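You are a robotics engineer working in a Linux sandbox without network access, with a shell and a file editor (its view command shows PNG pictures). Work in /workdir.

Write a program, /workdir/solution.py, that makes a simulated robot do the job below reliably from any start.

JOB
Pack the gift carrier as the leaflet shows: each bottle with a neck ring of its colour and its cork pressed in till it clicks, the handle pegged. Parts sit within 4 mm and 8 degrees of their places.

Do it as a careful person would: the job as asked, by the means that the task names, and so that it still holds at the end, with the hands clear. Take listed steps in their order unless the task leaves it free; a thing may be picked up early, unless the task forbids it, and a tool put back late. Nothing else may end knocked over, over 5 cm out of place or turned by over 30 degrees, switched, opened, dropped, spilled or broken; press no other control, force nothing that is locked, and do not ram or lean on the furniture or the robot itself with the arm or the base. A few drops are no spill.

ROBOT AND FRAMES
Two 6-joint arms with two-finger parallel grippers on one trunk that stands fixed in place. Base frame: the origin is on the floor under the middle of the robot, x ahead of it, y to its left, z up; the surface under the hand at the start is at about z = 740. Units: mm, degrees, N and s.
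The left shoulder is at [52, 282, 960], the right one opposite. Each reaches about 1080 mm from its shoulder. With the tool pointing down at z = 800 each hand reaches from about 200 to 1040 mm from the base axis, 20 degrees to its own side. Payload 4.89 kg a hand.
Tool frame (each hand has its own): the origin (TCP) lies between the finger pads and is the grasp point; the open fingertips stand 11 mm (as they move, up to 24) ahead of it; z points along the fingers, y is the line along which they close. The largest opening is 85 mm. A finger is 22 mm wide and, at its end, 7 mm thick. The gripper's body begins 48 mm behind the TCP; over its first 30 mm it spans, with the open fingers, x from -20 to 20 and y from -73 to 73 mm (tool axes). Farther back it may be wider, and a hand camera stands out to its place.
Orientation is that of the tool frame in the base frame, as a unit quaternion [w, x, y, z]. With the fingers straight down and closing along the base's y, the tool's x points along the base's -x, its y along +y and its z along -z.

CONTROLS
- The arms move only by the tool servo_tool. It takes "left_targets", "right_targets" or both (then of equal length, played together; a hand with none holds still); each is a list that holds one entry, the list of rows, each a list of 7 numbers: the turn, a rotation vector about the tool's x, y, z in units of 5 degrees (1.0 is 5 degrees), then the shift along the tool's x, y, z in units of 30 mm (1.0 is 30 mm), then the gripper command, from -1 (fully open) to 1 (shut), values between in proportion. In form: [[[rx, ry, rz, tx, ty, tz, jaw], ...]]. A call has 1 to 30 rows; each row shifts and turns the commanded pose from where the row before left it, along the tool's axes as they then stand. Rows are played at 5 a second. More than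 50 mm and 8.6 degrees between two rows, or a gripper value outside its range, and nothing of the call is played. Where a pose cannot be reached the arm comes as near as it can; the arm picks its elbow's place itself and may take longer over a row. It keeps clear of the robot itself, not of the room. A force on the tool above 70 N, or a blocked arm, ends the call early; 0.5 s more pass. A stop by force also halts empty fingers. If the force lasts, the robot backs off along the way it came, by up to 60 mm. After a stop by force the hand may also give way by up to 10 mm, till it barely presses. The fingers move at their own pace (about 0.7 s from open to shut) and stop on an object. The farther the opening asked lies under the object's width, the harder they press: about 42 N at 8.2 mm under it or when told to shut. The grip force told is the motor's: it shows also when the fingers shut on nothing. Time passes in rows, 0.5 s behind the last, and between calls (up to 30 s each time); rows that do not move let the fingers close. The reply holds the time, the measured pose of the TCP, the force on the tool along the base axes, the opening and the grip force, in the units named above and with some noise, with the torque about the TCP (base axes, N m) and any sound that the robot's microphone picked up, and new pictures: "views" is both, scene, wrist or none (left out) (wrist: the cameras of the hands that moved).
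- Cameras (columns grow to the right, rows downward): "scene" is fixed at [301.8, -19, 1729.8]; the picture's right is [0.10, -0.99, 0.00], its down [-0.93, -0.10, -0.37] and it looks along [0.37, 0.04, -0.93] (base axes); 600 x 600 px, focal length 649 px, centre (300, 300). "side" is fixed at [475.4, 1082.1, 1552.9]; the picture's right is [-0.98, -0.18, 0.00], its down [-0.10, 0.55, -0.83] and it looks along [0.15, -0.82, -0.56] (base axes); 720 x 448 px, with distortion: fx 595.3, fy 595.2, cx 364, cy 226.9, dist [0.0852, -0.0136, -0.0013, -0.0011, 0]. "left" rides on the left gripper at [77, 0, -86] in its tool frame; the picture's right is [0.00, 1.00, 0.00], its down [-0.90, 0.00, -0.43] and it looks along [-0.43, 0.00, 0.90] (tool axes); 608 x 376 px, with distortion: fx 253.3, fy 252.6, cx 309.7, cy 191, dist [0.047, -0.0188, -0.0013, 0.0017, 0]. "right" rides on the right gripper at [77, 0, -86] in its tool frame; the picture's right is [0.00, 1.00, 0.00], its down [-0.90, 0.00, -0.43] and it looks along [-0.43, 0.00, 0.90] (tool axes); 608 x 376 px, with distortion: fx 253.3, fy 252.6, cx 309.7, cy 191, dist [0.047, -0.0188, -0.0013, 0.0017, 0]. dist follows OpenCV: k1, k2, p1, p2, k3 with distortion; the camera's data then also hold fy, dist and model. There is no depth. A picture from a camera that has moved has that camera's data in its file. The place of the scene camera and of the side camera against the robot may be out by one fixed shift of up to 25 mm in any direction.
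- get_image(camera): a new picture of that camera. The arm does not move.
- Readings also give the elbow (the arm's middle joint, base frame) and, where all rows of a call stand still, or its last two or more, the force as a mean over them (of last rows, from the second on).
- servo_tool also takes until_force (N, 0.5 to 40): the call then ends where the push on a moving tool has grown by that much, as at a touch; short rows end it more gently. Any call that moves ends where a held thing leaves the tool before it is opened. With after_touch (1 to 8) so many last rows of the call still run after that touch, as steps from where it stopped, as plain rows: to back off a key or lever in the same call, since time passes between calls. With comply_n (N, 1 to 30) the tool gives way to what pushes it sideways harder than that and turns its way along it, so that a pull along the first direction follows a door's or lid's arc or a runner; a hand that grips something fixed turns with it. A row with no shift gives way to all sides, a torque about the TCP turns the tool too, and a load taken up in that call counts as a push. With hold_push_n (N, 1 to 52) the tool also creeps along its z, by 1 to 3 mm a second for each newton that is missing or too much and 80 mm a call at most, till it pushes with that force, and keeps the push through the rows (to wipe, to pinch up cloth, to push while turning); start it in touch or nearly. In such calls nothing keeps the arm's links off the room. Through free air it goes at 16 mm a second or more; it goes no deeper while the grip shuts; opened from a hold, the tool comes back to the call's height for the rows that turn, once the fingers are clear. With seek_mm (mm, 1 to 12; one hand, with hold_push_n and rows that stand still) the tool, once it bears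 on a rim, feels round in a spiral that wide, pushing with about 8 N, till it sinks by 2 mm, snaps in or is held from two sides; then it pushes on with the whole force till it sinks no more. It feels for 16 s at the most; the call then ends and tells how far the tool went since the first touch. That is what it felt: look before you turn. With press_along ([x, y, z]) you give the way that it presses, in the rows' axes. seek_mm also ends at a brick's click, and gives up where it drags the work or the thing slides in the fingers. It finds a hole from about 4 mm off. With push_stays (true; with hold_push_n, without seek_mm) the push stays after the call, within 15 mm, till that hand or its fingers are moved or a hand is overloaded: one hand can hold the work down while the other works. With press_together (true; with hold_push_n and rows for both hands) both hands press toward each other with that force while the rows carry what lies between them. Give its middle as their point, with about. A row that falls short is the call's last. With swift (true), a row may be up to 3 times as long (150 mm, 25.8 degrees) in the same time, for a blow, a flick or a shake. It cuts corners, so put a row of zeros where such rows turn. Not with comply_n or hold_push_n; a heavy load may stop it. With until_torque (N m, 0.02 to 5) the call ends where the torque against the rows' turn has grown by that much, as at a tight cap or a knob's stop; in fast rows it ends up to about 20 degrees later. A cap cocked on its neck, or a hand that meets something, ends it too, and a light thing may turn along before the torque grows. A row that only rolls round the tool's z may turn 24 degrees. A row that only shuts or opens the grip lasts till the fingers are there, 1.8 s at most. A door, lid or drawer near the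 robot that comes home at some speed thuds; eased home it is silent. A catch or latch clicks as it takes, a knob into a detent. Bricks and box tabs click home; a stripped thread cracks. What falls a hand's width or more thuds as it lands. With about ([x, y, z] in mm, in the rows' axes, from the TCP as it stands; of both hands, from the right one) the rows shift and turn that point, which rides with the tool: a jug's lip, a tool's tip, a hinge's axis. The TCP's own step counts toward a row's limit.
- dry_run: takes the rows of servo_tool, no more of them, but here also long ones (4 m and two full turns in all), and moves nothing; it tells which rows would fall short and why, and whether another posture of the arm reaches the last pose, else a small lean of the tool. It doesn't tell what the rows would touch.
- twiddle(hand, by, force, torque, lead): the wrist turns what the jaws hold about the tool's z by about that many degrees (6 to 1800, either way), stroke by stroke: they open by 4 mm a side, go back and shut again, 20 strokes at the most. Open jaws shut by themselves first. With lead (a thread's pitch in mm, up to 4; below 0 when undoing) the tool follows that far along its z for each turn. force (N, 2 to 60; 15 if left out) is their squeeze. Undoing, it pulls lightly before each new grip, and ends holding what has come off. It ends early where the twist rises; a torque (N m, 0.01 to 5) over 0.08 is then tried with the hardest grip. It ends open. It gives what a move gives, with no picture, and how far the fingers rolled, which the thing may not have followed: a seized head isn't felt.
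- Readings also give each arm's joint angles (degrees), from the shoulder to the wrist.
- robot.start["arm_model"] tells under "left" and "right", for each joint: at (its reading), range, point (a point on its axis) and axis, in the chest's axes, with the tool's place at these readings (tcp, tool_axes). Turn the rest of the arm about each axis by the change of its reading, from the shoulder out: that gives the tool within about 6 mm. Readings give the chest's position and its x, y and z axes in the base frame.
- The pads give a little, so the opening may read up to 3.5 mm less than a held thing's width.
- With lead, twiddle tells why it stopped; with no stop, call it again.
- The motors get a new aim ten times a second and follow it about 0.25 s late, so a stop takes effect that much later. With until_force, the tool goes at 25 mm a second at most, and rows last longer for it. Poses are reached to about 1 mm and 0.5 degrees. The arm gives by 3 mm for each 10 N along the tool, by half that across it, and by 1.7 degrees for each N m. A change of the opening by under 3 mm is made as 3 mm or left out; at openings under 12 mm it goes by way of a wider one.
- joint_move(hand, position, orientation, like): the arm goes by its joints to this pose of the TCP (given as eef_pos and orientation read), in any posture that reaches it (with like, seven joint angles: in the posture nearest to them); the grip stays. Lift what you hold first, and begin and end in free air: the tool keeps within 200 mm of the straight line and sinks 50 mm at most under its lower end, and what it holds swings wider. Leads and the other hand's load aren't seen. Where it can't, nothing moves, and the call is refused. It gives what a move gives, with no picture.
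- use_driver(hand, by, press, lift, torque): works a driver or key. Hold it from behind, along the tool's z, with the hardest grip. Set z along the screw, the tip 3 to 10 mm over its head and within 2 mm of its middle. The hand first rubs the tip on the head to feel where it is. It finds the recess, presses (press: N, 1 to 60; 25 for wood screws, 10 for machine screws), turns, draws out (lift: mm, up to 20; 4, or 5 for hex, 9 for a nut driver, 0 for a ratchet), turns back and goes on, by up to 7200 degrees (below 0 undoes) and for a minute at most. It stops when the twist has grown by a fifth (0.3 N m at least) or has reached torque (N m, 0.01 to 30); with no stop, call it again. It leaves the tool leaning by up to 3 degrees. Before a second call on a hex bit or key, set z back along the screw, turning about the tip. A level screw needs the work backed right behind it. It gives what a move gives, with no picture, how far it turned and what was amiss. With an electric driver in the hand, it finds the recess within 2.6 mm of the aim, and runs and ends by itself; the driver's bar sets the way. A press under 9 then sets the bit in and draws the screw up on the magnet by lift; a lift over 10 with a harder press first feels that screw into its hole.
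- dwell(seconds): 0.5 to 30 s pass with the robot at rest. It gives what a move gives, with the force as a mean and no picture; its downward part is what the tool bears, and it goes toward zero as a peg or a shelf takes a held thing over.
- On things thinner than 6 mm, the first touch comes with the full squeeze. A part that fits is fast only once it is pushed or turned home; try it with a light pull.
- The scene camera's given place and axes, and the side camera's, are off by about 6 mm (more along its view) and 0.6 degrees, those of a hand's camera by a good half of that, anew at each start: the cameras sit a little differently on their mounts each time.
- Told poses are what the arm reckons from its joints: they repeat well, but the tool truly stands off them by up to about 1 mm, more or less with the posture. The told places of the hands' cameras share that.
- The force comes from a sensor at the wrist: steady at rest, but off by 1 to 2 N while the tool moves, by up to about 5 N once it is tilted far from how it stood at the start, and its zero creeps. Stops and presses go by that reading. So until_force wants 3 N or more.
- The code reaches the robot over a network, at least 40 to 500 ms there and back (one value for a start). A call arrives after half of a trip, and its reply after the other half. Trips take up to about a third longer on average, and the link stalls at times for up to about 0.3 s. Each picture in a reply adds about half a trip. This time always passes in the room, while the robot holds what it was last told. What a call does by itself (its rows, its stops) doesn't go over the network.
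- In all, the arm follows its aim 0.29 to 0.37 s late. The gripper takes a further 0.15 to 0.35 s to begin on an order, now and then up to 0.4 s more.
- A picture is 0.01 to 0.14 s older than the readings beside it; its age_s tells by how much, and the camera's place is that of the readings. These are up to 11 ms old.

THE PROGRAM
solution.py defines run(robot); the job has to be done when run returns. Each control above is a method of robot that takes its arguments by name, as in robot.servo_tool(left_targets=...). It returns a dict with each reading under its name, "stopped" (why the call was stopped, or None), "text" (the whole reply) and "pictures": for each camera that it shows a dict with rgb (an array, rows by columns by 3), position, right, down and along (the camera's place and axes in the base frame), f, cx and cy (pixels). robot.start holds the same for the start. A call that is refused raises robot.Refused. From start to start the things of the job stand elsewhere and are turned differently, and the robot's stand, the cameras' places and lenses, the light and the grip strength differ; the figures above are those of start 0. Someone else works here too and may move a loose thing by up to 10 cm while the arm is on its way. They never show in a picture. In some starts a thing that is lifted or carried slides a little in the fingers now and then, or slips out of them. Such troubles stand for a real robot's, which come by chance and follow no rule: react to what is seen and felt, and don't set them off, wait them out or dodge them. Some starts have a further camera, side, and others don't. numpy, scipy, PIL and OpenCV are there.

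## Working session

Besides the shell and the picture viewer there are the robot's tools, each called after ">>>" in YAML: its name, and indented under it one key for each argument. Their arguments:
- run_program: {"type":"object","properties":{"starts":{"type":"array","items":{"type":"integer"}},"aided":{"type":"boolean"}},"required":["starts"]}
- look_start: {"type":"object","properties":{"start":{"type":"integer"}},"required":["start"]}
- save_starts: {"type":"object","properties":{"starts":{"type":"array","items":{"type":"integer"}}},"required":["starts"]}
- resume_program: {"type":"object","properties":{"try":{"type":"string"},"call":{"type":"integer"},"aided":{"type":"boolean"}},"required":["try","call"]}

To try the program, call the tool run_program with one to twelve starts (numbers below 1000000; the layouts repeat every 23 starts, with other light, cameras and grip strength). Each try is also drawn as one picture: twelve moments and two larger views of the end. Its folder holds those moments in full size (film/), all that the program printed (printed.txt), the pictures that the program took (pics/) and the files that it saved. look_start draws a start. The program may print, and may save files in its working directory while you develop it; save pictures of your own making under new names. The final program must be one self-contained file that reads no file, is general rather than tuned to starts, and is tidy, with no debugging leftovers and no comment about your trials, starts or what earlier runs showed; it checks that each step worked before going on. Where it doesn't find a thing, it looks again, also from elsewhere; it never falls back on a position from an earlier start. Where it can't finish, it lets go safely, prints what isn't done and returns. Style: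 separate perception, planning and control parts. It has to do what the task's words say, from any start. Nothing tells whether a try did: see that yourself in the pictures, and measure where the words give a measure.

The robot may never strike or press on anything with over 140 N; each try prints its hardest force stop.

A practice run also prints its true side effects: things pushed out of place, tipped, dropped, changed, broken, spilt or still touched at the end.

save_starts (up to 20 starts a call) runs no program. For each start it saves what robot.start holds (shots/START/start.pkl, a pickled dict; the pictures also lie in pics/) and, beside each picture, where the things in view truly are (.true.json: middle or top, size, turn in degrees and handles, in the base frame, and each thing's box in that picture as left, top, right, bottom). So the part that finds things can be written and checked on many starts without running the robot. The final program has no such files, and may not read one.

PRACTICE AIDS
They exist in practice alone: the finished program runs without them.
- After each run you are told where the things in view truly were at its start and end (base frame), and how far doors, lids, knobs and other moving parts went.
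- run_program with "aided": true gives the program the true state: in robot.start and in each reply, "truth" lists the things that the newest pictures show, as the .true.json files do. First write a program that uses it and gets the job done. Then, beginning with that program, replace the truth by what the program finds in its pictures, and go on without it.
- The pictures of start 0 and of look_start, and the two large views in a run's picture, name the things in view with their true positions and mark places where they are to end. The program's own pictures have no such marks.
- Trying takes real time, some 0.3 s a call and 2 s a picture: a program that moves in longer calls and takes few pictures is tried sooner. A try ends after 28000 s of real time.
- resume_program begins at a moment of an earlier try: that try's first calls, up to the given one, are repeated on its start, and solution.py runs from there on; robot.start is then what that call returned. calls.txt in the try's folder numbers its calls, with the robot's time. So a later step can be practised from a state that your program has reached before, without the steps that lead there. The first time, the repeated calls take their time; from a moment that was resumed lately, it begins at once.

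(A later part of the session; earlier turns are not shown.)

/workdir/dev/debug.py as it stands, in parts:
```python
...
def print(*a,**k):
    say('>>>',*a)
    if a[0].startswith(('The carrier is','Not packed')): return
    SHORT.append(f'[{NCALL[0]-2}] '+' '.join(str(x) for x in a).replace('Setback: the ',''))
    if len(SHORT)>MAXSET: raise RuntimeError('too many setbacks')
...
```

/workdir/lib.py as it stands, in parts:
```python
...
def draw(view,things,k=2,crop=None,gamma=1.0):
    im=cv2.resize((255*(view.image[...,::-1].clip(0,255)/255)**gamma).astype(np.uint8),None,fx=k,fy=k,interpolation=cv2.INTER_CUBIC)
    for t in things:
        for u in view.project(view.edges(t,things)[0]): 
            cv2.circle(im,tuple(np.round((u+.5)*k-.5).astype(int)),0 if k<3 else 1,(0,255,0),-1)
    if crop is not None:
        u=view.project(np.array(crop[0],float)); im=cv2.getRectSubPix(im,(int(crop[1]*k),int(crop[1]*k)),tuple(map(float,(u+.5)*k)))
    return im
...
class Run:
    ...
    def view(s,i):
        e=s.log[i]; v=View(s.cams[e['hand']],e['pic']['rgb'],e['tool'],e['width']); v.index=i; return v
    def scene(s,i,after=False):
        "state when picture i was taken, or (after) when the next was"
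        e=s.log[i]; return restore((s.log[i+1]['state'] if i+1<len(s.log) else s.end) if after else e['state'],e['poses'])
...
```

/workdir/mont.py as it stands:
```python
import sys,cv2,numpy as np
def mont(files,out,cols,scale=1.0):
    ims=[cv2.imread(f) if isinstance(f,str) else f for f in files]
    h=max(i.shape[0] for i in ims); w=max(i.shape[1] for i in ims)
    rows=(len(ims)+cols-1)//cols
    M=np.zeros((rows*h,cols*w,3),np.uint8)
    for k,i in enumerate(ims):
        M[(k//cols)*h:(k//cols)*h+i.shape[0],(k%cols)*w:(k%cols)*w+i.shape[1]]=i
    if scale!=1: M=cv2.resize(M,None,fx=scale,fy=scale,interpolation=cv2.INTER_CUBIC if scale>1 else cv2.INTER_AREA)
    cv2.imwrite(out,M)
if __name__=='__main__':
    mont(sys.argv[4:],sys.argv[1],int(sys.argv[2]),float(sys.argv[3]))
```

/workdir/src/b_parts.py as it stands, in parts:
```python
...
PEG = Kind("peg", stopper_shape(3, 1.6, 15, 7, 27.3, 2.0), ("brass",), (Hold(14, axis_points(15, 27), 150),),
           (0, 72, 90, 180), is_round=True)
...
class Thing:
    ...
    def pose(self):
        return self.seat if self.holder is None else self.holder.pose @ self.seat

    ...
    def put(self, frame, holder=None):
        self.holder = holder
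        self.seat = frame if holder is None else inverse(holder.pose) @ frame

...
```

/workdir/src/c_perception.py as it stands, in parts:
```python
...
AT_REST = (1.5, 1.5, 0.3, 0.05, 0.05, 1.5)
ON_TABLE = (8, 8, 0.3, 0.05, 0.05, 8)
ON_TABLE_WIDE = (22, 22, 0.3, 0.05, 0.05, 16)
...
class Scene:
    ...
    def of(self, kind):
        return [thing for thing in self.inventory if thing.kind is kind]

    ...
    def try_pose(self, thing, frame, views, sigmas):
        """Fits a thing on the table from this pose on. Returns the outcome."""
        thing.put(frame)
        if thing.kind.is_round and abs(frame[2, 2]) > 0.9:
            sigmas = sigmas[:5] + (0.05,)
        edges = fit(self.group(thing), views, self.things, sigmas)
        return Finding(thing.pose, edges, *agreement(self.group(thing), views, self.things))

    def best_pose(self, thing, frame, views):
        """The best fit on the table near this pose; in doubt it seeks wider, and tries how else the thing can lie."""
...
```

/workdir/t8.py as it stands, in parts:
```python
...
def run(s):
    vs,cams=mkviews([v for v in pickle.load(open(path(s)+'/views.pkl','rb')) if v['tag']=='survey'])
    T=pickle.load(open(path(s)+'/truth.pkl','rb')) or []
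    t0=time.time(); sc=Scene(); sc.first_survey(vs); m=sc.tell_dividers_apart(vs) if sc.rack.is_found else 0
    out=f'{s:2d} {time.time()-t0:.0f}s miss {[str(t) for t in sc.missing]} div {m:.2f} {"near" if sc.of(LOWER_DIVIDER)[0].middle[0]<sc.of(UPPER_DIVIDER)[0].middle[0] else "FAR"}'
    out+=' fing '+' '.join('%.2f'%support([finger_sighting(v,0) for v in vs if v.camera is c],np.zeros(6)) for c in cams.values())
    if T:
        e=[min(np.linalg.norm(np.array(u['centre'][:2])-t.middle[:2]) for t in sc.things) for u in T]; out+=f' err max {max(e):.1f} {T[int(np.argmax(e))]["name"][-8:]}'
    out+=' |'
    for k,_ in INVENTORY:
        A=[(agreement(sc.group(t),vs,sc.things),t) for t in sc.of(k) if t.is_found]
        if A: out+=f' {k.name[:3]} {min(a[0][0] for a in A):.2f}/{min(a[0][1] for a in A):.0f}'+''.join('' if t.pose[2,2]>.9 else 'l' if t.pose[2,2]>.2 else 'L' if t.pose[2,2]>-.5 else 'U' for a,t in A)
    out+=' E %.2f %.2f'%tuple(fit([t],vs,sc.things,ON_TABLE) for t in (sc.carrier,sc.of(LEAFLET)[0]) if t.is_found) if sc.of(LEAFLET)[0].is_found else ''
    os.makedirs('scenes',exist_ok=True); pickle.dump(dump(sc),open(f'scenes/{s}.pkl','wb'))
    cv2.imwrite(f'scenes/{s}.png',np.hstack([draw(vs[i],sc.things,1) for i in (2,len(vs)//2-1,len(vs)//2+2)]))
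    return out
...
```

>>> run_program:
  starts: [46,48,49,50,51,52,53,54,55,56,57,58]
  aided: true

```text
start 46: the program did not end by itself; ended at 72 s after 31 calls; force stops 0; side effects: none; picture: runs/018_start46/film.png
truly, at the start (base frame, mm): bottle carrier middle [710.0, 109.0, 828.0], turned -91.0 degrees; slotted divider middle [567.0, 283.0, 772.0], turned -88.0 degrees; slotted divider middle [611.0, 285.0, 772.0], turned -88.0 degrees; small sloe gin bottle middle [444.0, 125.0, 800.0], turned 120.0 degrees; neck ring middle [554.0, 72.0, 746.0], turned 163.0 degrees; small sloe gin bottle middle [674.0, 267.0, 800.0], turned 6.0 degrees; neck ring middle [602.0, 127.0, 746.0], turned -97.0 degrees; small elderflower bottle middle [679.0, 355.0, 800.0], turned 24.0 degrees; neck ring middle [758.0, -23.0, 746.0], turned -81.0 degrees; small elderflower bottle middle [809.0, 126.0, 800.0], turned 90.0 degrees; neck ring middle [778.0, -256.0, 746.0], turned -109.0 degrees; handle bar middle [793.0, 227.0, 746.0], turned -163.0 degrees; brass peg middle [905.0, -105.0, 754.0], turned -73.0 degrees; brass peg middle [527.0, 16.0, 754.0], turned -99.0 degrees; cork stopper middle [838.0, 18.0, 753.0], turned -101.0 degrees; cork stopper middle [479.0, 200.0, 753.0], turned -5.0 degrees
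truly, at the end (base frame, mm): bottle carrier middle [710.0, 109.0, 828.0], turned -91.0 degrees; slotted divider middle [567.0, 283.0, 772.0], turned -88.0 degrees; slotted divider middle [611.0, 285.0, 772.0], turned -88.0 degrees; small sloe gin bottle middle [444.0, 125.0, 800.0], turned 120.0 degrees; neck ring middle [554.0, 72.0, 746.0], turned 163.0 degrees; small sloe gin bottle middle [674.0, 267.0, 800.0], turned 6.0 degrees; neck ring middle [602.0, 127.0, 746.0], turned -97.0 degrees; small elderflower bottle middle [679.0, 355.0, 800.0], turned 24.0 degrees; neck ring middle [758.0, -23.0, 746.0], turned -81.0 degrees; small elderflower bottle middle [809.0, 126.0, 800.0], turned 90.0 degrees; neck ring middle [778.0, -256.0, 746.0], turned -109.0 degrees; handle bar middle [793.0, 227.0, 746.0], turned -163.0 degrees; brass peg middle [905.0, -105.0, 754.0], turned -73.0 degrees; brass peg middle [527.0, 16.0, 754.0], turned -99.0 degrees; cork stopper middle [838.0, 18.0, 753.0], turned -101.0 degrees; cork stopper middle [479.0, 200.0, 753.0], turned -5.0 degrees

start 48: the program ran to its end; ended at 1163 s after 519 calls; force stops 0; side effects: none; picture: runs/018_start48/film.png
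truly, at the start (base frame, mm): bottle carrier middle [851.0, 145.0, 828.0], turned -83.0 degrees; slotted divider middle [757.0, 354.0, 772.0], turned -98.0 degrees; slotted divider middle [801.0, 348.0, 772.0], turned -98.0 degrees; small sloe gin bottle middle [1011.0, 117.0, 800.0], turned -115.0 degrees; neck ring middle [649.0, 289.0, 746.0], turned -39.0 degrees; small sloe gin bottle middle [730.0, 190.0, 800.0], turned 140.0 degrees; neck ring middle [730.0, 71.0, 746.0], turned -176.0 degrees; small elderflower bottle middle [653.0, 125.0, 800.0], turned -106.0 degrees; neck ring middle [647.0, -20.0, 746.0], turned 177.0 degrees; small elderflower bottle middle [870.0, 303.0, 800.0], turned 37.0 degrees; neck ring middle [721.0, -64.0, 746.0], turned -64.0 degrees; handle bar middle [935.0, -33.0, 746.0], turned -99.0 degrees; brass peg middle [707.0, 27.0, 754.0], turned -110.0 degrees; brass peg middle [645.0, 70.0, 754.0], turned -157.0 degrees; cork stopper middle [921.0, -171.0, 753.0], turned 115.0 degrees; cork stopper middle [955.0, 210.0, 753.0], turned -173.0 degrees
truly, at the end (base frame, mm): bottle carrier middle [850.0, 146.0, 828.0], turned -83.0 degrees; slotted divider middle [850.0, 146.0, 774.0], turned 97.0 degrees; slotted divider middle [850.0, 146.0, 774.0], turned 7.0 degrees; small sloe gin bottle middle [874.0, 175.0, 808.0], turned -17.0 degrees; neck ring middle [874.0, 174.0, 844.0], turned 43.0 degrees; small sloe gin bottle middle [829.0, 119.0, 808.0], turned -152.0 degrees; neck ring middle [829.0, 118.0, 844.0], turned -4.0 degrees; small elderflower bottle middle [880.0, 123.0, 808.0], turned 142.0 degrees; neck ring middle [822.0, 165.0, 844.0], turned 19.0 degrees; small elderflower bottle middle [821.0, 166.0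, 808.0], turned 28.0 degrees; neck ring middle [880.0, 123.0, 844.0], turned -176.0 degrees; handle bar middle [850.0, 146.0, 898.0], turned -83.0 degrees; brass peg middle [841.0, 212.0, 903.0], turned -147.0 degrees; brass peg middle [858.0, 80.0, 903.0], turned -105.0 degrees; cork stopper middle [874.0, 175.0, 868.0], turned 108.0 degrees; cork stopper middle [829.0, 119.0, 868.0], turned 134.0 degrees
 | packed 17 home 17

start 49: the program ran to its end; ended at 1522 s after 601 calls; force stops 0; side effects: none; picture: runs/018_start49/film.png
truly, at the start (base frame, mm): bottle carrier middle [821.0, 262.0, 828.0], turned 79.0 degrees; slotted divider middle [643.0, 371.0, 772.0], turned -121.0 degrees; slotted divider middle [681.0, 348.0, 772.0], turned -121.0 degrees; small sloe gin bottle middle [552.0, 250.0, 800.0], turned 133.0 degrees; neck ring middle [740.0, -159.0, 746.0], turned 139.0 degrees; small sloe gin bottle middle [973.0, 344.0, 800.0], turned 168.0 degrees; neck ring middle [823.0, -131.0, 746.0], turned -112.0 degrees; small elderflower bottle middle [984.0, 254.0, 800.0], turned 61.0 degrees; neck ring middle [655.0, 69.0, 746.0], turned -115.0 degrees; small elderflower bottle middle [638.0, 226.0, 800.0], turned 101.0 degrees; neck ring middle [548.0, -85.0, 746.0], turned 3.0 degrees; handle bar middle [897.0, 93.0, 746.0], turned 78.0 degrees; brass peg middle [675.0, 116.0, 754.0], turned -58.0 degrees; brass peg middle [791.0, 131.0, 754.0], turned 86.0 degrees; cork stopper middle [993.0, 126.0, 753.0], turned -70.0 degrees; cork stopper middle [648.0, 172.0, 753.0], turned 5.0 degrees
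truly, at the end (base frame, mm): bottle carrier middle [822.0, 263.0, 828.0], turned 79.0 degrees; slotted divider middle [822.0, 263.0, 774.0], turned 79.0 degrees; slotted divider middle [821.0, 263.0, 774.0], turned 169.0 degrees; small sloe gin bottle middle [852.0, 281.0, 808.0], turned 42.0 degrees; neck ring middle [792.0, 242.0, 844.0], turned 109.0 degrees; small sloe gin bottle middle [792.0, 242.0, 808.0], turned 112.0 degrees; neck ring middle [852.0, 281.0, 844.0], turned 49.0 degrees; small elderflower bottle middle [802.0, 293.0, 808.0], turned 170.0 degrees; neck ring middle [841.0, 233.0, 844.0], turned 34.0 degrees; small elderflower bottle middle [842.0, 233.0, 808.0], turned 30.0 degrees; neck ring middle [802.0, 293.0, 844.0], turned -107.0 degrees; handle bar middle [822.0, 262.0, 898.0], turned -101.0 degrees; brass peg middle [835.0, 327.0, 903.0], turned -143.0 degrees; brass peg middle [809.0, 197.0, 903.0], turned -135.0 degrees; cork stopper middle [852.0, 281.0, 868.0], turned 83.0 degrees; cork stopper middle [842.0, 233.0, 868.0], turned -76.0 degrees
[287] cork has slid in the fingers. [395] cork has slid in the fingers. [406] cork has slid in the fingers. [417] cork has slid in the fingers. [428] cork has slid in the fingers. [437] cork has slid in the fingers. [582] peg has slid in the fingers. | packed 17 home 17

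start 50: the program ran to its end; ended at 1604 s after 599 calls; force stops 0; side effects: none; picture: runs/018_start50/film.png
truly, at the start (base frame, mm): bottle carrier middle [852.0, -33.0, 828.0], turned 90.0 degrees; slotted divider middle [751.0, 221.0, 772.0], turned -86.0 degrees; slotted divider middle [794.0, 223.0, 772.0], turned -86.0 degrees; small sloe gin bottle middle [842.0, 330.0, 800.0], turned -136.0 degrees; neck ring middle [648.0, -98.0, 746.0], turned -25.0 degrees; small sloe gin bottle middle [718.0, 61.0, 800.0], turned -90.0 degrees; neck ring middle [601.0, 105.0, 746.0], turned 104.0 degrees; small elderflower bottle middle [1006.0, -52.0, 800.0], turned 50.0 degrees; neck ring middle [683.0, -252.0, 746.0], turned -15.0 degrees; small elderflower bottle middle [993.0, 209.0, 800.0], turned -42.0 degrees; neck ring middle [681.0, -340.0, 746.0], turned 83.0 degrees; handle bar middle [916.0, -209.0, 746.0], turned -87.0 degrees; brass peg middle [871.0, -416.0, 754.0], turned 2.0 degrees; brass peg middle [857.0, 158.0, 754.0], turned -146.0 degrees; cork stopper middle [935.0, 127.0, 753.0], turned -174.0 degrees; cork stopper middle [1028.0, -180.0, 753.0], turned -45.0 degrees
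truly, at the end (base frame, mm): bottle carrier middle [853.0, -26.0, 828.0], turned 89.0 degrees; slotted divider middle [853.0, -26.0, 774.0], turned -91.0 degrees; slotted divider middle [854.0, -26.0, 774.0], turned 180.0 degrees; small sloe gin bottle middle [827.0, -51.0, 808.0], turned -106.0 degrees; neck ring middle [879.0, 1.0, 844.0], turned 95.0 degrees; small sloe gin bottle middle [880.0, 0.0, 808.0], turned -80.0 degrees; neck ring middle [827.0, -50.0, 844.0], turned -136.0 degrees; small elderflower bottle middle [830.0, -1.0, 808.0], turned 53.0 degrees; neck ring middle [879.0, -50.0, 844.0], turned 134.0 degrees; small elderflower bottle middle [878.0, -50.0, 808.0], turned -73.0 degrees; neck ring middle [830.0, 0.0, 844.0], turned -114.0 degrees; handle bar middle [854.0, -26.0, 898.0], turned -90.0 degrees; brass peg middle [854.0, -93.0, 903.0], turned -29.0 degrees; brass peg middle [854.0, 40.0, 903.0], turned 48.0 degrees; cork stopper middle [827.0, -51.0, 868.0], turned 156.0 degrees; cork stopper middle [880.0, 0.0, 868.0], turned -2.0 degrees
[200] red ring has slid in the fingers. [252] fingers missed the yellow ring. [489] handle bar does not go through its slots. | packed 17 home 17

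start 51: the program ran to its end; ended at 1370 s after 556 calls; force stops 0; side effects: none; picture: runs/018_start51/film.png
truly, at the start (base frame, mm): bottle carrier middle [731.0, 66.0, 828.0], turned 105.0 degrees; slotted divider middle [673.0, 215.0, 772.0], turned -90.0 degrees; slotted divider middle [717.0, 215.0, 772.0], turned -90.0 degrees; small sloe gin bottle middle [687.0, 320.0, 800.0], turned -134.0 degrees; neck ring middle [559.0, -96.0, 746.0], turned 8.0 degrees; small sloe gin bottle middle [590.0, 89.0, 800.0], turned -144.0 degrees; neck ring middle [685.0, -182.0, 746.0], turned 124.0 degrees; small elderflower bottle middle [833.0, 228.0, 800.0], turned 7.0 degrees; neck ring middle [823.0, -326.0, 746.0], turned 25.0 degrees; small elderflower bottle middle [974.0, 122.0, 800.0], turned -38.0 degrees; neck ring middle [578.0, -17.0, 746.0], turned -108.0 degrees; handle bar middle [998.0, -75.0, 746.0], turned -94.0 degrees; brass peg middle [887.0, -188.0, 754.0], turned -16.0 degrees; brass peg middle [525.0, -248.0, 754.0], turned -17.0 degrees; cork stopper middle [678.0, -95.0, 753.0], turned 130.0 degrees; cork stopper middle [925.0, 7.0, 753.0], turned -55.0 degrees
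truly, at the end (base frame, mm): bottle carrier middle [731.0, 65.0, 828.0], turned 105.0 degrees; slotted divider middle [731.0, 65.0, 774.0], turned -75.0 degrees; slotted divider middle [731.0, 65.0, 774.0], turned 15.0 degrees; small sloe gin bottle middle [712.0, 36.0, 808.0], turned 136.0 degrees; neck ring middle [712.0, 36.0, 844.0], turned -128.0 degrees; small sloe gin bottle middle [750.0, 95.0, 808.0], turned 157.0 degrees; neck ring middle [750.0, 95.0, 844.0], turned -146.0 degrees; small elderflower bottle middle [700.0, 83.0, 808.0], turned -143.0 degrees; neck ring middle [762.0, 46.0, 844.0], turned -35.0 degrees; small elderflower bottle middle [762.0, 45.0, 808.0], turned -68.0 degrees; neck ring middle [700.0, 82.0, 844.0], turned -108.0 degrees; handle bar middle [731.0, 65.0, 898.0], turned -75.0 degrees; brass peg middle [748.0, 1.0, 903.0], turned -165.0 degrees; brass peg middle [713.0, 128.0, 903.0], turned 13.0 degrees; cork stopper middle [750.0, 95.0, 868.0], turned 85.0 degrees; cork stopper middle [700.0, 83.0, 868.0], turned 5.0 degrees
[314] cork is not where it was. | packed 17 home 17

start 52: the program ran to its end; ended at 1463 s after 583 calls; force stops 0; side effects: none; picture: runs/018_start52/film.png
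truly, at the start (base frame, mm): bottle carrier middle [795.0, 5.0, 828.0], turned -89.0 degrees; slotted divider middle [639.0, 178.0, 772.0], turned -106.0 degrees; slotted divider middle [681.0, 166.0, 772.0], turned -106.0 degrees; small sloe gin bottle middle [677.0, 289.0, 800.0], turned 26.0 degrees; neck ring middle [864.0, 114.0, 746.0], turned 123.0 degrees; small sloe gin bottle middle [908.0, -34.0, 800.0], turned -180.0 degrees; neck ring middle [605.0, -165.0, 746.0], turned -180.0 degrees; small elderflower bottle middle [670.0, 31.0, 800.0], turned -83.0 degrees; neck ring middle [937.0, -102.0, 746.0], turned -20.0 degrees; small elderflower bottle middle [812.0, 179.0, 800.0], turned -71.0 degrees; neck ring middle [940.0, -258.0, 746.0], turned 156.0 degrees; handle bar middle [861.0, -197.0, 746.0], turned -79.0 degrees; brass peg middle [618.0, -5.0, 754.0], turned 10.0 degrees; brass peg middle [926.0, -172.0, 754.0], turned -19.0 degrees; cork stopper middle [560.0, 42.0, 753.0], turned -1.0 degrees; cork stopper middle [627.0, -242.0, 753.0], turned 20.0 degrees
truly, at the end (base frame, mm): bottle carrier middle [793.0, 17.0, 828.0], turned -89.0 degrees; slotted divider middle [793.0, 17.0, 774.0], turned 91.0 degrees; slotted divider middle [793.0, 17.0, 774.0], turned -179.0 degrees; small sloe gin bottle middle [818.0, 43.0, 808.0], turned 39.0 degrees; neck ring middle [818.0, 43.0, 844.0], turned -28.0 degrees; small sloe gin bottle middle [769.0, -8.0, 808.0], turned 91.0 degrees; neck ring middle [769.0, -8.0, 844.0], turned -178.0 degrees; small elderflower bottle middle [767.0, 41.0, 808.0], turned 155.0 degrees; neck ring middle [767.0, 41.0, 844.0], turned 26.0 degrees; small elderflower bottle middle [819.0, -9.0, 808.0],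 turned -25.0 degrees; neck ring middle [820.0, -8.0, 844.0], turned 22.0 degrees; handle bar middle [793.0, 16.0, 898.0], turned -89.0 degrees; brass peg middle [792.0, 82.0, 903.0], turned -79.0 degrees; brass peg middle [926.0, -172.0, 754.0], turned -19.0 degrees; cork stopper middle [767.0, 41.0, 868.0], turned 165.0 degrees; cork stopper middle [819.0, -9.0, 868.0], turned -68.0 degrees
[107] right hand was stopped on its way: stopped in row 5 (right hand): the held thing left the tool; the commanded pose is now the measured one. [107] red bottle has slipped out of the fingers. [179] right hand was stopped on its way: stopped in row 5 (right hand): the held thing left the tool; the commanded pose is now the measured one. [179] yellow bottle has slipped out of the fingers. [494] carrier has moved. [582] peg has moved. [582] peg cannot be reached. [582] peg cannot be reached. [58 | packed 16 home 16

start 53: the program ran to its end; ended at 1294 s after 536 calls; force stops 0; side effects: none; picture: runs/018_start53/film.png
truly, at the start (base frame, mm): bottle carrier middle [633.0, 99.0, 828.0], turned 22.0 degrees; slotted divider middle [635.0, 331.0, 772.0], turned -69.0 degrees; slotted divider middle [676.0, 346.0, 772.0], turned -69.0 degrees; small sloe gin bottle middle [882.0, 266.0, 800.0], turned -9.0 degrees; neck ring middle [955.0, 241.0, 746.0], turned 121.0 degrees; small sloe gin bottle middle [875.0, 501.0, 800.0], turned 30.0 degrees; neck ring middle [892.0, -180.0, 746.0], turned -1.0 degrees; small elderflower bottle middle [833.0, 401.0, 800.0], turned 164.0 degrees; neck ring middle [650.0, -11.0, 746.0], turned -28.0 degrees; small elderflower bottle middle [731.0, 220.0, 800.0], turned 87.0 degrees; neck ring middle [941.0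, -125.0, 746.0], turned -126.0 degrees; handle bar middle [918.0, 96.0, 746.0], turned 74.0 degrees; brass peg middle [813.0, 86.0, 754.0], turned 60.0 degrees; brass peg middle [784.0, 260.0, 754.0], turned 86.0 degrees; cork stopper middle [989.0, 110.0, 753.0], turned -8.0 degrees; cork stopper middle [836.0, 196.0, 753.0], turned -171.0 degrees
truly, at the end (base frame, mm): bottle carrier middle [646.0, 104.0, 828.0], turned 22.0 degrees; slotted divider middle [646.0, 104.0, 774.0], turned 22.0 degrees; slotted divider middle [646.0, 104.0, 774.0], turned -68.0 degrees; small sloe gin bottle middle [615.0, 118.0, 808.0], turned 149.0 degrees; neck ring middle [679.0, 89.0, 844.0], turned -157.0 degrees; small sloe gin bottle middle [680.0, 89.0, 808.0], turned -23.0 degrees; neck ring middle [614.0, 118.0, 844.0], turned 67.0 degrees; small elderflower bottle middle [634.0, 71.0, 808.0], turned 141.0 degrees; neck ring middle [660.0, 138.0, 844.0], turned 8.0 degrees; small elderflower bottle middle [659.0, 138.0, 808.0], turned -41.0 degrees; neck ring middle [634.0, 70.0, 844.0], turned 0.0 degrees; handle bar middle [646.0, 104.0, 898.0], turned 22.0 degrees; brass peg middle [706.0, 128.0, 903.0], turned -8.0 degrees; brass peg middle [585.0, 79.0, 903.0], turned 123.0 degrees; cork stopper middle [615.0, 118.0, 868.0], turned -121.0 degrees; cork stopper middle [680.0, 89.0, 868.0], turned -72.0 degrees
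[351] cork has slid in the fingers. [442] carrier has moved. | packed 17 home 17

start 54: the program ran to its end; ended at 1421 s after 502 calls; force stops 0; side effects: none; picture: runs/018_start54/film.png
truly, at the start (base frame, mm): bottle carrier middle [807.0, 7.0, 828.0], turned -92.0 degrees; slotted divider middle [646.0, 137.0, 772.0], turned -95.0 degrees; slotted divider middle [690.0, 134.0, 772.0], turned -95.0 degrees; small sloe gin bottle middle [681.0, 2.0, 800.0], turned 59.0 degrees; neck ring middle [773.0, 178.0, 746.0], turned -137.0 degrees; small sloe gin bottle middle [553.0, 114.0, 800.0], turned 75.0 degrees; neck ring middle [941.0, -216.0, 746.0], turned -51.0 degrees; small elderflower bottle middle [617.0, 272.0, 800.0], turned -170.0 degrees; neck ring middle [687.0, -78.0, 746.0], turned 114.0 degrees; small elderflower bottle middle [879.0, 131.0, 800.0], turned 150.0 degrees; neck ring middle [862.0, -218.0, 746.0], turned -89.0 degrees; handle bar middle [976.0, 14.0, 746.0], turned -74.0 degrees; brass peg middle [926.0, -144.0, 754.0], turned -104.0 degrees; brass peg middle [911.0, -40.0, 754.0], turned -137.0 degrees; cork stopper middle [884.0, -94.0, 753.0], turned 23.0 degrees; cork stopper middle [870.0, -168.0, 753.0], turned 36.0 degrees
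truly, at the end (base frame, mm): bottle carrier middle [807.0, 7.0, 828.0], turned -92.0 degrees; slotted divider middle [807.0, 6.0, 774.0], turned 88.0 degrees; slotted divider middle [807.0, 6.0, 774.0], turned 178.0 degrees; small sloe gin bottle middle [781.0, -19.0, 808.0], turned 147.0 degrees; neck ring middle [833.0, 33.0, 844.0], turned -135.0 degrees; small sloe gin bottle middle [833.0, 32.0, 808.0], turned -2.0 degrees; neck ring middle [782.0, -18.0, 844.0], turned -142.0 degrees; small elderflower bottle middle [831.0, -19.0, 808.0], turned -67.0 degrees; neck ring middle [784.0, 31.0, 844.0], turned 127.0 degrees; small elderflower bottle middle [783.0, 31.0, 808.0], turned -92.0 degrees; neck ring middle [831.0, -20.0, 844.0], turned -61.0 degrees; handle bar middle [807.0, 7.0, 898.0], turned -92.0 degrees; brass peg middle [804.0, -59.0, 903.0], turned -60.0 degrees; brass peg middle [911.0, -40.0, 754.0], turned -137.0 degrees; cork stopper middle [783.0, 31.0, 868.0], turned 66.0 degrees; cork stopper middle [831.0, -19.0, 868.0], turned 139.0 degrees
[215] red ring is not where it was. [481] peg has moved. [501] peg cannot be reached. [501] peg cannot be reached. [501] peg cannot be reached. [501] peg cannot be reached. [501] peg cannot be reached. [501] peg cannot be reached. [501] peg cannot be reached. [501] peg cannot be reached. RuntimeError('too many setbacks') | packed 16 home 16

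start 55: the program ran to its end; ended at 1643 s after 641 calls; force stops 0; side effects: none; picture: runs/018_start55/film.png
truly, at the start (base frame, mm): bottle carrier middle [836.0, 35.0, 828.0], turned -91.0 degrees; slotted divider middle [699.0, 217.0, 772.0], turned -103.0 degrees; slotted divider middle [742.0, 207.0, 772.0], turned -103.0 degrees; small sloe gin bottle middle [867.0, 155.0, 800.0], turned 111.0 degrees; neck ring middle [589.0, -94.0, 746.0], turned -142.0 degrees; small sloe gin bottle middle [730.0, -32.0, 800.0], turned -37.0 degrees; neck ring middle [913.0, -190.0, 746.0], turned -136.0 degrees; small elderflower bottle middle [601.0, 239.0, 800.0], turned 89.0 degrees; neck ring middle [715.0, -286.0, 746.0], turned -6.0 degrees; small elderflower bottle middle [799.0, 339.0, 800.0], turned 72.0 degrees; neck ring middle [741.0, 86.0, 746.0], turned -57.0 degrees; handle bar middle [926.0, 65.0, 746.0], turned 92.0 degrees; brass peg middle [679.0, -171.0, 754.0], turned 79.0 degrees; brass peg middle [990.0, -81.0, 754.0], turned -52.0 degrees; cork stopper middle [757.0, -166.0, 753.0], turned 166.0 degrees; cork stopper middle [1085.0, -162.0, 753.0], turned 160.0 degrees
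truly, at the end (base frame, mm): bottle carrier middle [837.0, 35.0, 828.0], turned -91.0 degrees; slotted divider middle [837.0, 35.0, 774.0], turned 89.0 degrees; slotted divider middle [837.0, 35.0, 774.0], turned 179.0 degrees; small sloe gin bottle middle [812.0, 10.0, 808.0], turned 125.0 degrees; neck ring middle [812.0, 11.0, 844.0], turned 112.0 degrees; small sloe gin bottle middle [863.0, 62.0, 808.0], turned -82.0 degrees; neck ring middle [863.0, 63.0, 844.0], turned -17.0 degrees; small elderflower bottle middle [861.0, 10.0, 808.0], turned -1.0 degrees; neck ring middle [813.0, 61.0, 844.0], turned 113.0 degrees; small elderflower bottle middle [813.0, 61.0, 808.0], turned -19.0 degrees; neck ring middle [862.0, 11.0, 844.0], turned -164.0 degrees; handle bar middle [836.0, 35.0, 898.0], turned 89.0 degrees; brass peg middle [837.0, 102.0, 903.0], turned 49.0 degrees; brass peg middle [836.0, -31.0, 903.0], turned -13.0 degrees; cork stopper middle [812.0, 10.0, 868.0], turned 124.0 degrees; cork stopper middle [861.0, 10.0, 868.0], turned 84.0 degrees
[172] yellow bottle has slid in the fingers. [180] yellow bottle has slid in the fingers. [188] yellow bottle has slid in the fingers. [196] yellow bottle has slid in the fingers. [271] yellow bottle does not go into its place. | packed 17 home 17

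start 56: the program ran to its end; ended at 1467 s after 526 calls; force stops 0; side effects: none; picture: runs/018_start56/film.png
truly, at the start (base frame, mm): bottle carrier middle [892.0, 118.0, 828.0], turned 178.0 degrees; slotted divider middle [736.0, 201.0, 772.0], turned -103.0 degrees; slotted divider middle [779.0, 192.0, 772.0], turned -103.0 degrees; small sloe gin bottle middle [851.0, 14.0, 800.0], turned 107.0 degrees; neck ring middle [667.0, -115.0, 746.0], turned 126.0 degrees; small sloe gin bottle middle [631.0, 67.0, 800.0], turned -58.0 degrees; neck ring middle [762.0, 10.0, 746.0], turned 39.0 degrees; small elderflower bottle middle [960.0, 4.0, 800.0], turned 130.0 degrees; neck ring middle [803.0, -344.0, 746.0], turned 168.0 degrees; small elderflower bottle middle [659.0, 255.0, 800.0], turned -155.0 degrees; neck ring middle [569.0, -183.0, 746.0], turned -142.0 degrees; handle bar middle [922.0, -156.0, 746.0], turned -87.0 degrees; brass peg middle [517.0, -88.0, 754.0], turned 88.0 degrees; brass peg middle [920.0, -49.0, 754.0], turned 16.0 degrees; cork stopper middle [980.0, -120.0, 753.0], turned 67.0 degrees; cork stopper middle [744.0, -108.0, 753.0], turned 120.0 degrees
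truly, at the end (base frame, mm): bottle carrier middle [894.0, 118.0, 828.0], turned 178.0 degrees; slotted divider middle [894.0, 118.0, 774.0], turned -2.0 degrees; slotted divider middle [894.0, 118.0, 774.0], turned -92.0 degrees; small sloe gin bottle middle [919.0, 93.0, 808.0], turned 179.0 degrees; neck ring middle [920.0, 93.0, 844.0], turned 79.0 degrees; small sloe gin bottle middle [868.0, 145.0, 808.0], turned -151.0 degrees; neck ring middle [868.0, 145.0, 844.0], turned -158.0 degrees; small elderflower bottle middle [921.0, 141.0, 808.0], turned 128.0 degrees; neck ring middle [867.0, 95.0, 844.0], turned 135.0 degrees; small elderflower bottle middle [866.0, 94.0, 808.0], turned -7.0 degrees; neck ring middle [921.0, 142.0, 844.0], turned -84.0 degrees; handle bar middle [894.0, 118.0, 898.0], turned 178.0 degrees; brass peg middle [960.0, 117.0, 903.0], turned -153.0 degrees; brass peg middle [828.0, 120.0, 903.0], turned -46.0 degrees; cork stopper middle [919.0, 93.0, 868.0], turned 65.0 degrees; cork stopper middle [868.0, 145.0, 868.0], turned 118.0 degrees
 | packed 17 home 17

start 57: the program ran to its end; ended at 977 s after 366 calls; force stops 0; side effects: none; picture: runs/018_start57/film.png
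truly, at the start (base frame, mm): bottle carrier middle [594.0, 55.0, 828.0], turned -47.0 degrees; slotted divider middle [607.0, 237.0, 772.0], turned -95.0 degrees; slotted divider middle [651.0, 233.0, 772.0], turned -95.0 degrees; small sloe gin bottle middle [422.0, -27.0, 800.0], turned -72.0 degrees; neck ring middle [339.0, -41.0, 746.0], turned 22.0 degrees; small sloe gin bottle middle [749.0, 93.0, 800.0], turned 120.0 degrees; neck ring middle [519.0, 174.0, 746.0], turned -83.0 degrees; small elderflower bottle middle [440.0, 231.0, 800.0], turned -91.0 degrees; neck ring middle [521.0, -124.0, 746.0], turned -147.0 degrees; small elderflower bottle middle [736.0, 316.0, 800.0], turned 108.0 degrees; neck ring middle [382.0, -181.0, 746.0], turned 142.0 degrees; handle bar middle [715.0, -233.0, 746.0], turned 91.0 degrees; brass peg middle [486.0, 20.0, 754.0], turned -20.0 degrees; brass peg middle [547.0, -276.0, 754.0], turned 128.0 degrees; cork stopper middle [522.0, -226.0, 753.0], turned 139.0 degrees; cork stopper middle [602.0, -279.0, 753.0], turned -74.0 degrees
truly, at the end (base frame, mm): bottle carrier middle [596.0, 54.0, 828.0], turned -47.0 degrees; slotted divider middle [596.0, 54.0, 774.0], turned 133.0 degrees; slotted divider middle [596.0, 54.0, 774.0], turned -137.0 degrees; small sloe gin bottle middle [594.0, 18.0, 808.0], turned 165.0 degrees; neck ring middle [339.0, -41.0, 746.0], turned 22.0 degrees; small sloe gin bottle middle [596.0, 90.0, 808.0], turned 103.0 degrees; neck ring middle [519.0, 174.0, 746.0], turned -83.0 degrees; small elderflower bottle middle [338.0, 202.0, 800.0], turned -151.0 degrees; neck ring middle [521.0, -124.0, 746.0], turned -147.0 degrees; small elderflower bottle middle [561.0, 54.0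, 808.0], turned 75.0 degrees; neck ring middle [382.0, -181.0, 746.0], turned 142.0 degrees; handle bar middle [715.0, -233.0, 746.0], turned 91.0 degrees; brass peg middle [486.0, 20.0, 754.0], turned -20.0 degrees; brass peg middle [547.0, -276.0, 754.0], turned 128.0 degrees; cork stopper middle [522.0, -226.0, 753.0], turned 139.0 degrees; cork stopper middle [602.0, -279.0, 753.0], turned -74.0 degrees
[173] yellow bottle has slid in the fingers. [182] yellow bottle has slid in the fingers. [192] yellow bottle has slid in the fingers. [202] yellow bottle has slid in the fingers. [277] yellow bottle does not go into its place. [315] yellow bottle has slid in the fingers. [325] yellow bottle has slid in the fingers. [335] yellow bottle has slid in the fingers. [348] yellow bottle has slid in the fingers. [358] yellow bottle has slid in the fingers. RuntimeError('too many setbacks') | packed 5 home 5

start 58: the program ran to its end; ended at 1763 s after 661 calls; force stops 0; side effects: none; picture: runs/018_start58/film.png
truly, at the start (base frame, mm): bottle carrier middle [774.0, 89.0, 828.0], turned -100.0 degrees; slotted divider middle [588.0, 235.0, 772.0], turned -75.0 degrees; slotted divider middle [630.0, 246.0, 772.0], turned -75.0 degrees; small sloe gin bottle middle [776.0, 268.0, 800.0], turned 88.0 degrees; neck ring middle [550.0, -54.0, 746.0], turned -77.0 degrees; small sloe gin bottle middle [795.0, 382.0, 800.0], turned 79.0 degrees; neck ring middle [622.0, -71.0, 746.0], turned -156.0 degrees; small elderflower bottle middle [612.0, 112.0, 800.0], turned 27.0 degrees; neck ring middle [583.0, 40.0, 746.0], turned 39.0 degrees; small elderflower bottle middle [889.0, 82.0, 800.0], turned 39.0 degrees; neck ring middle [471.0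, -60.0, 746.0], turned 40.0 degrees; handle bar middle [967.0, -162.0, 746.0], turned -27.0 degrees; brass peg middle [877.0, 7.0, 754.0], turned 178.0 degrees; brass peg middle [642.0, -129.0, 754.0], turned 141.0 degrees; cork stopper middle [499.0, 109.0, 753.0], turned -87.0 degrees; cork stopper middle [693.0, 204.0, 753.0], turned 80.0 degrees
truly, at the end (base frame, mm): bottle carrier middle [772.0, 90.0, 828.0], turned -100.0 degrees; slotted divider middle [772.0, 90.0, 774.0], turned -100.0 degrees; slotted divider middle [772.0, 90.0, 774.0], turned 170.0 degrees; small sloe gin bottle middle [742.0, 68.0, 808.0], turned -131.0 degrees; neck ring middle [742.0, 67.0, 844.0], turned -87.0 degrees; small sloe gin bottle middle [802.0, 110.0, 808.0], turned 24.0 degrees; neck ring middle [803.0, 109.0, 844.0], turned -107.0 degrees; small elderflower bottle middle [792.0, 60.0, 808.0], turned -163.0 degrees; neck ring middle [752.0, 119.0, 844.0], turned -16.0 degrees; small elderflower bottle middle [752.0, 120.0, 808.0], turned 86.0 degrees; neck ring middle [791.0, 59.0, 844.0], turned -90.0 degrees; handle bar middle [772.0, 90.0, 898.0], turned 80.0 degrees; brass peg middle [761.0, 25.0, 903.0], turned 46.0 degrees; brass peg middle [783.0, 155.0, 903.0], turned 11.0 degrees; cork stopper middle [742.0, 68.0, 868.0], turned -53.0 degrees; cork stopper middle [792.0, 60.0, 868.0], turned 146.0 degrees
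[146] left hand was stopped on its way: stopped in row 5 (left hand): the held thing left the tool; the commanded pose is now the measured one. [146] yellow bottle has slipped out of the fingers. [376] peg is not where it was. [392] cork is not where it was. [407] cork has moved. [422] cork has slid in the fingers. | packed 17 home 17
```

```bash
cd /workdir; ls runs/018_start46; tail -5 runs/018_start46/printed.txt; tail -3 runs/018_start46/calls.txt | cut -c1-200; for s in 52 54; do echo == $s; grep -n -B7 -m2 "peg has moved\|peg cannot" runs/018_start$s/log.txt | cut -c1-170; done; echo == 57; grep -A28 -m1 "TAKE yellow bottle \[44" runs/018_start57/log.txt | cut -c1-200
```

```text
calls.txt
film
film.png
pics
printed.txt
solution.py
29 66.8 s servo_tool
30 71.2 s servo_tool
31 72.1 s servo_tool
== 52
391-    feel 575 HIT [0.7 0.1 3.6] F [0.8 0.4 0.5] M [-50 120  40]
392-  reached [-0.2  0.5  0.6 -0.2  0.1  0. ] F [0.8 0.4 0.5]
393-    v126 carrier ok [ 0.1  0.3 -0.  -0.   0.   0. ] e0.83 c0.00 ERR[ 0.2 -0.1 -0.4] tilt 0/0.1
394-    v126 handle bar ok [ 0.1  2.4  0.  -0.  -0.   0.1] e0.67 ERR[-0.3  2.6 -0.1] tilt 0/0.0
395-    v126 peg ok [ 0.4  2.5 -0.  -0.   0.   0.1] e0.32 ERR[ 0.3  2.8 -0.4] tilt 0/0.0
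396-TAKE peg [ 925.7 -171.9  739.8] call 578 t1418 right c6.1 +10/-135>+10/91 tip [ 7.5 -0.  19.5]
397-    v127 peg ok [  -3.    -0.9    0.2    0.  -180.    -0. ] e0.53 c0.90 ERR[-3.3 -0.8 -0.4] tilt 0/0.0
398:>>> Setback: the peg has moved.
399:>>> Setback: the peg cannot be reached.
== 54
320-    v105 hand  [-0.  0.  0.  0. -0.  0.] e0.59 alt 0.66 [-0.6  2.9  1.2] w 16.1 F [0.8 0.7 1.9] ERR[-0.4 -0.2  0.2] tilt 0/0.0
321-    v105 carrier ok [-0.3  0.1  0.1  0.  -0.  -0.1] e0.81 c0.00 ERR[-0.4 -0.2  0.1] tilt 0/0.1
322-    v106 carrier ok [ 0.  -0.1  0.   0.  -0.   0. ] e0.84 c0.00 ERR[-0.3 -0.3  0.1] tilt 0/0.1
323-    v106 handle bar ok [-0.4 -0.1 -0.   0.   0.  -0. ] e0.71 ERR[ 0.3 -0.3  0.4] tilt 0/0.1
324-  centred [  0.1  -0.4 152.2  -0.    0.   -0.1]
325-TAKE peg [910.1 -40.1 739.5] call 477 t1318 right c6.6 +20/-120>+20/-92 tip [-7.5  0.  21. ]
326-    v107 peg ok [  -1.1   -2.7    0.5    0.  -180.     0. ] e0.43 c0.88 ERR[-2.  -2.8 -0.4] tilt 0/0.0
327:>>> Setback: the peg has moved.
--
339-    v111 carrier ok [ 0.2  0.3 -0.2  0.   0.  -0. ] e0.83 c0.00 ERR[-0.3 -0.2 -0. ] tilt 0/0.1
340-    v111 handle bar ok [ 0.3  3.4 -0.2  0.   0.   0. ] e0.73 ERR[0.2 0.  0.1] tilt 0/0.1
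341-    feel 498 HIT [0.2 0.2 3.4] F [0.4 0.6 0.8] M [-80   0  10]
342-  reached [-0.3 -0.   0.4 -0.2  0.1  0.1] F [0.4 0.6 0.8]
343-    v112 carrier ok [-0.4 -0.2 -0.   0.   0.   0.1] e0.86 c0.93 ERR[-0.7 -0.4 -0.1] tilt 0/0.1
344-    v112 handle bar ok [-0.2  0.4 -0.1  0.   0.  -0. ] e0.75 ERR[-0.9  0.5  0. ] tilt 0/0.1
345-    v112 peg ok [ 0.2 -0.3 -0.1  0.   0.  -0. ] e0.58 ERR[-0.2  0.  -0.2] tilt 0/0.1
346:>>> Setback: the peg cannot be reached.
== 57
```

```bash
cd /workdir && cat runs/018_start46/printed.txt | head; grep -n "yellow bottle" runs/018_start57/log.txt | head -3; awk '/TAKE yellow/{n++} n>=2' runs/018_start57/log.txt | head -36 | cut -c1-210; sed -n 335,342p runs/018_start54/log.txt | cut -c1-150;  sed -n 380,392p runs/018_start52/log.txt | cut -c1-170
```

```text
1:  search 14 ['rack', 'red bottle', 'red bottle', 'yellow bottle', 'yellow bottle', 'handle bar', 'red ring', 'red ring', 'yellow ring', 'yellow ring', 'cork', 'cork', 'cork', 'cork', 'peg', 'peg']
73:TAKE yellow bottle [736.  315.3 739.8] call 135 t362 left c1.1 +10/-30>+10/-62 tip [ -2.4   0.6 103.5]
88:TAKE yellow bottle [439.8 230.7 739.9] call 159 t425 left c1.1 +10/-75>+10/118 tip [  2.4  -0.6 103.5]
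TAKE yellow bottle [439.8 230.7 739.9] call 159 t425 left c1.1 +10/-75>+10/118 tip [  2.4  -0.6 103.5]
    v42 bottle ok [-0.2  0.4 -0.  -0.  -0.   0. ] e0.51 c0.82 ERR[-0.4  0.1 -0.1] tilt 0/0.0
    v43 bottle ok [-0.5 -0.1 -0.  -0.  -0.   0. ] e0.51 c0.78 ERR[-0.9  0.1 -0.1] tilt 0/0.0
    feel 167 free [0.7 0.2 0.8] F [-0.2  0.1  0.2] M [-20 -50  20]
    open 0 18.0 grip 39.4 F [-0.3 -0.   0.3]
  LEAVE [631.6  52.5 747.7] on carrier call 169
    v44 hand SLID [ 1.3  0.1 -2.6  0.   0.8  0. ] e0.45 alt 0.60 [ 1.3 -2.6  0.8] w 18.0 F [-0.5  0.1 -1.5] ERR[ 0.9 -2.1  2.1] tilt 0/0.6
>>> Setback: the yellow bottle has slid in the fingers.
    v45 aside SLID e0.45 [-1.2 -0.8 -0.1] e0.48 [ 1.8 -6.2 -0.9] e0.55 [ 1.7 -7.7 -0.6] ERR[-1.7 -0.2 10.7] tilt 0/0.1
  LEAVE [631.6  52.5 747.7] on carrier call 178
    v46 hand SLID [-1.3 -0.   7.3  0.   0.6  0. ] e0.23 alt 0.58 [-1.3  7.3  0.6] w 18.0 F [-0.7  0.2 -1.5] ERR[ 1.  -2.4  3.2] tilt 0/0.7
>>> Setback: the yellow bottle has slid in the fingers.
    v47 aside SLID e0.46 [-0.1 -0.7 -0.3] e0.56 [-0.2 -7.3 -0.4] e0.65 [ 0.1 -7.7 -0.4] ERR[-0.8 -0.2 10.5] tilt 0/0.1
  LEAVE [631.6  52.5 747.7] on carrier call 188
    v48 hand SLID [-0.6  0.   9.2  0.  -0.5  0. ] e0.23 alt 0.51 [-0.6  9.2 -0.5] w 18.0 F [-0.7  0.2 -1.8] ERR[ 0.5 -0.8  1.8] tilt 0/0.6
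>>> Setback: the yellow bottle has slid in the fingers.
    v49 aside SLID e0.53 [-0.  -0.9  0.1] e0.59 [ 1.  -9.   0.4] e0.70 [ 0.9 -9.3  0.4] ERR[-0.8  0.4 10.3] tilt 0/0.2
  LEAVE [340. 200. 740.] on None call 198
    v50 hand SLID [-0.5 -0.1  7.9 -0.   0.4 -0. ] e0.21 alt 0.51 [-0.5  7.9  0.4] w 18.0 F [-1.  -0.2 -1.8] ERR[0.9 1.3 2.9] tilt 0/0.4
>>> Setback: the yellow bottle has slid in the fingers.
    v51 aside SLID e0.53 [-0.9 -0.5 -0.1] e0.57 [ 3.4 -6.2 -2.2] e0.60 [ 3.4 -7.8 -2. ] ERR[-1.7 -0.4 10.8] tilt 0/1.6
  LEAVE [410. 110. 740.] on None call 208
    v52 hand  [-0.1  0.  -0.  -0.   0.  -0. ] e0.36 alt 0.49 [-2.8  7.4  1.9] w 18.0 F [-0.7 -0.3 -1.6] ERR[ 0.8  1.1 10.6] tilt 1/0.3
    feel 214 free [-0.4  0.1  0.2] F [-1.5  0.5 -0.9] M [-140 -190  -50]
    v53 hand  [ 0.  0. -0.  0. -0.  0.] e0.36 alt 0.46 [-2.8  7.7  1.9] w 18.0 F [-1.3  0.4 -1.1] ERR[ 0.9  1.  11.1] tilt 1/0.2
    feel 217 HIT [-0.2 -0.  14.8] F [-1.1 -0.1 -1.4] M [ -20 -130  -30]
    feel 219 HIT [-0.1  0.1 14.8] F [-0.8 -0.3 -1.4] M [   0 -120  -20]
    feel 221 HIT [ 0.1 -0.5 14.9] F [-0.9 -0.3 -1.4] M [  20 -130  -20]
    feel 223 HIT [-0.1 -0.2 14.8] F [-0.8 -0.2 -1.6] M [  20 -110  -10]
    feel 225 HIT [-0.2  0.1 14.7] F [-1.5  0.4 -1.7] M [ -80 -180  -40]
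    feel 227 HIT [-0.1 -0.3 14.7] F [-1.  -0.3 -1.7] M [  20 -100  -20]
    feel 229 HIT [-0.7 -0.2 14.6] F [-1.2 -0.6 -1.8] M [  80 -160  -40]
    feel 231 HIT [-0.6 -0.8 14.8] F [-1.3 -0.1 -1.5] M [ -10 -160  -30]
    feel 233 HIT [-0.5 -0.7 14.7] F [-1.7  0.1 -1.7] M [ -30 -240  -40]
    feel 235 HIT [-0.1 -0.7 14.6] F [-0.9 -0.1 -1.6] M [   0 -120   10]
    feel 237 HIT [-0.2 -0.1 14.8] F [-0.9  0.3 -1.3] M [ -60 -120  -20]
    v110 carrier ok [-0.2 -0.2  0.   0.   0.  -0. ] e0.87 c0.93 ERR[-0.5 -0.5  0.1] tilt 0/0.1
    v110 handle bar ok [-0.3 -3.1 -0.   0.   0.  -0. ] e0.73 ERR[-0.1 -3.4  0.3] tilt 0/0.1
    feel 495 free [ 0.5 -0.1  0.1] F [ 0.5  0.4 -0.1] M [-50  30  10]
    v111 hand  [ 0.1  0.  -0.  -0.  -0.   0. ] e0.82 alt 0.83 [ 1.  -0.9 -0.9] w 13.6 F [ 0.3  0.6 -0.1] ERR[-0.3 -0.3 -0.7] tilt 1/0.2
    v111 carrier ok [ 0.2  0.3 -0.2  0.   0.  -0. ] e0.83 c0.00 ERR[-0.3 -0.2 -0. ] tilt 0/0.1
    v111 handle bar ok [ 0.3  3.4 -0.2  0.   0.   0. ] e0.73 ERR[0.2 0.  0.1] tilt 0/0.1
    feel 498 HIT [0.2 0.2 3.4] F [0.4 0.6 0.8] M [-80   0  10]
  reached [-0.3 -0.   0.4 -0.2  0.1  0.1] F [0.4 0.6 0.8]
    v123 peg ok [-0.   0.3 -0.  -0.   0.   0. ] e0.79 c0.85 ERR[-0.5 -0.3 -0.5] tilt 0/0.0
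    feel 565 free [-0.   0.6  0.3] F [-0.2  0.6 -0.3] M [-50  10  20]
    open 0 13.9 grip 33.3 F [ 0.   0.5 -0.6]
  LEAVE [791.4  82.6 888.9] on handle bar call 567
    v124 hand  [-0.2 -0.  -0.1  0.  -0.   0. ] e0.56 alt 0.60 [ 1.6 -2.  -0.6] w 13.5 F [-0.1  0.1 -0.8] ERR[-0.5 -0.  -0.2] tilt 2/0.3
    v124 carrier ok [-0.2  0.1  0.   0.   0.  -0.2] e0.80 c0.00 ERR[-0.   0.  -0.4] tilt 0/0.1
    v124 handle bar ok [-0.1 -0.1  0.   0.  -0.  -0.1] e0.69 ERR[-0.5 -0.5 -0.1] tilt 0/0.0
    feel 572 free [ 0.3 -0.8  0. ] F [ 0.3  0.  -0.4] M [20 40 10]
    v125 hand  [ 0.3 -0.   0.1  0.   0.   0. ] e0.35 alt 0.41 [ 1.6 -2.9  1.5] w 13.5 F [ 0.3  0.3 -0.5] ERR[-0.5  0.1 -0.3] tilt 1/0.3
    v125 carrier ok [ 0.1 -0.3  0.   0.  -0.   0. ] e0.81 c0.00 ERR[ 0.1 -0.3 -0.3] tilt 0/0.1
    v125 handle bar ok [ 0.1 -0.4  0.   0.  -0.   0. ] e0.69 ERR[-0.4 -0.8 -0.1] tilt 0/0.0
    feel 575 HIT [0.7 0.1 3.6] F [0.8 0.4 0.5] M [-50 120  40]
  reached [-0.2  0.5  0.6 -0.2  0.1  0. ] F [0.8 0.4 0.5]
```

```bash
cd /workdir && export OMP_NUM_THREADS=1 && cat > t29.py <<'E'
from lib import *
o=[]
for name,i in (('018_start52',127),('018_start54',107)):
    r=Run(name); sc=r.scene(i); v=r.view(i)
    t=min([t for t in sc.of(PEG) if t.holder is None],key=lambda t:np.linalg.norm(t.pose[:2,3]-v.tool[:2,3]))
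    p0=t.pose.copy(); o.append(draw(v,[],8,crop=(t.middle,45))); o.append(draw(v,[t],8,crop=(t.middle,45)))
    for sg in (AT_REST,ON_TABLE,ON_TABLE_WIDE):
        f=sc.try_pose(t,p0,[v],sg); print(i,f.pose[:3,3]-p0[:3,3],'%.2f %.2f'%(f.edges,f.colour))
    f=sc.best_pose(t,p0,[v]); t.put(f.pose); print('best',f.edges,f.colour);o.append(draw(v,[t],8,crop=(t.middle,45)))
mont(o,'v/a.png',3)
E
python3 t29.py
```

```text
127 [-0.38  0.55 -0.  ] 0.36 0.92
127 [-0.29  0.64 -0.  ] 0.38 0.91
127 [-0.48  0.58 -0.  ] 0.37 0.91
best 0.5328132347844059 0.8953857421875
107 [-0.09  0.51 -0.  ] 0.38 0.84
107 [ 2.14 -0.67 -0.  ] 0.36 0.75
107 [ 2.17 -0.61 -0.  ] 0.36 0.76
best 0.43476258541771684 0.8839940428733826
```

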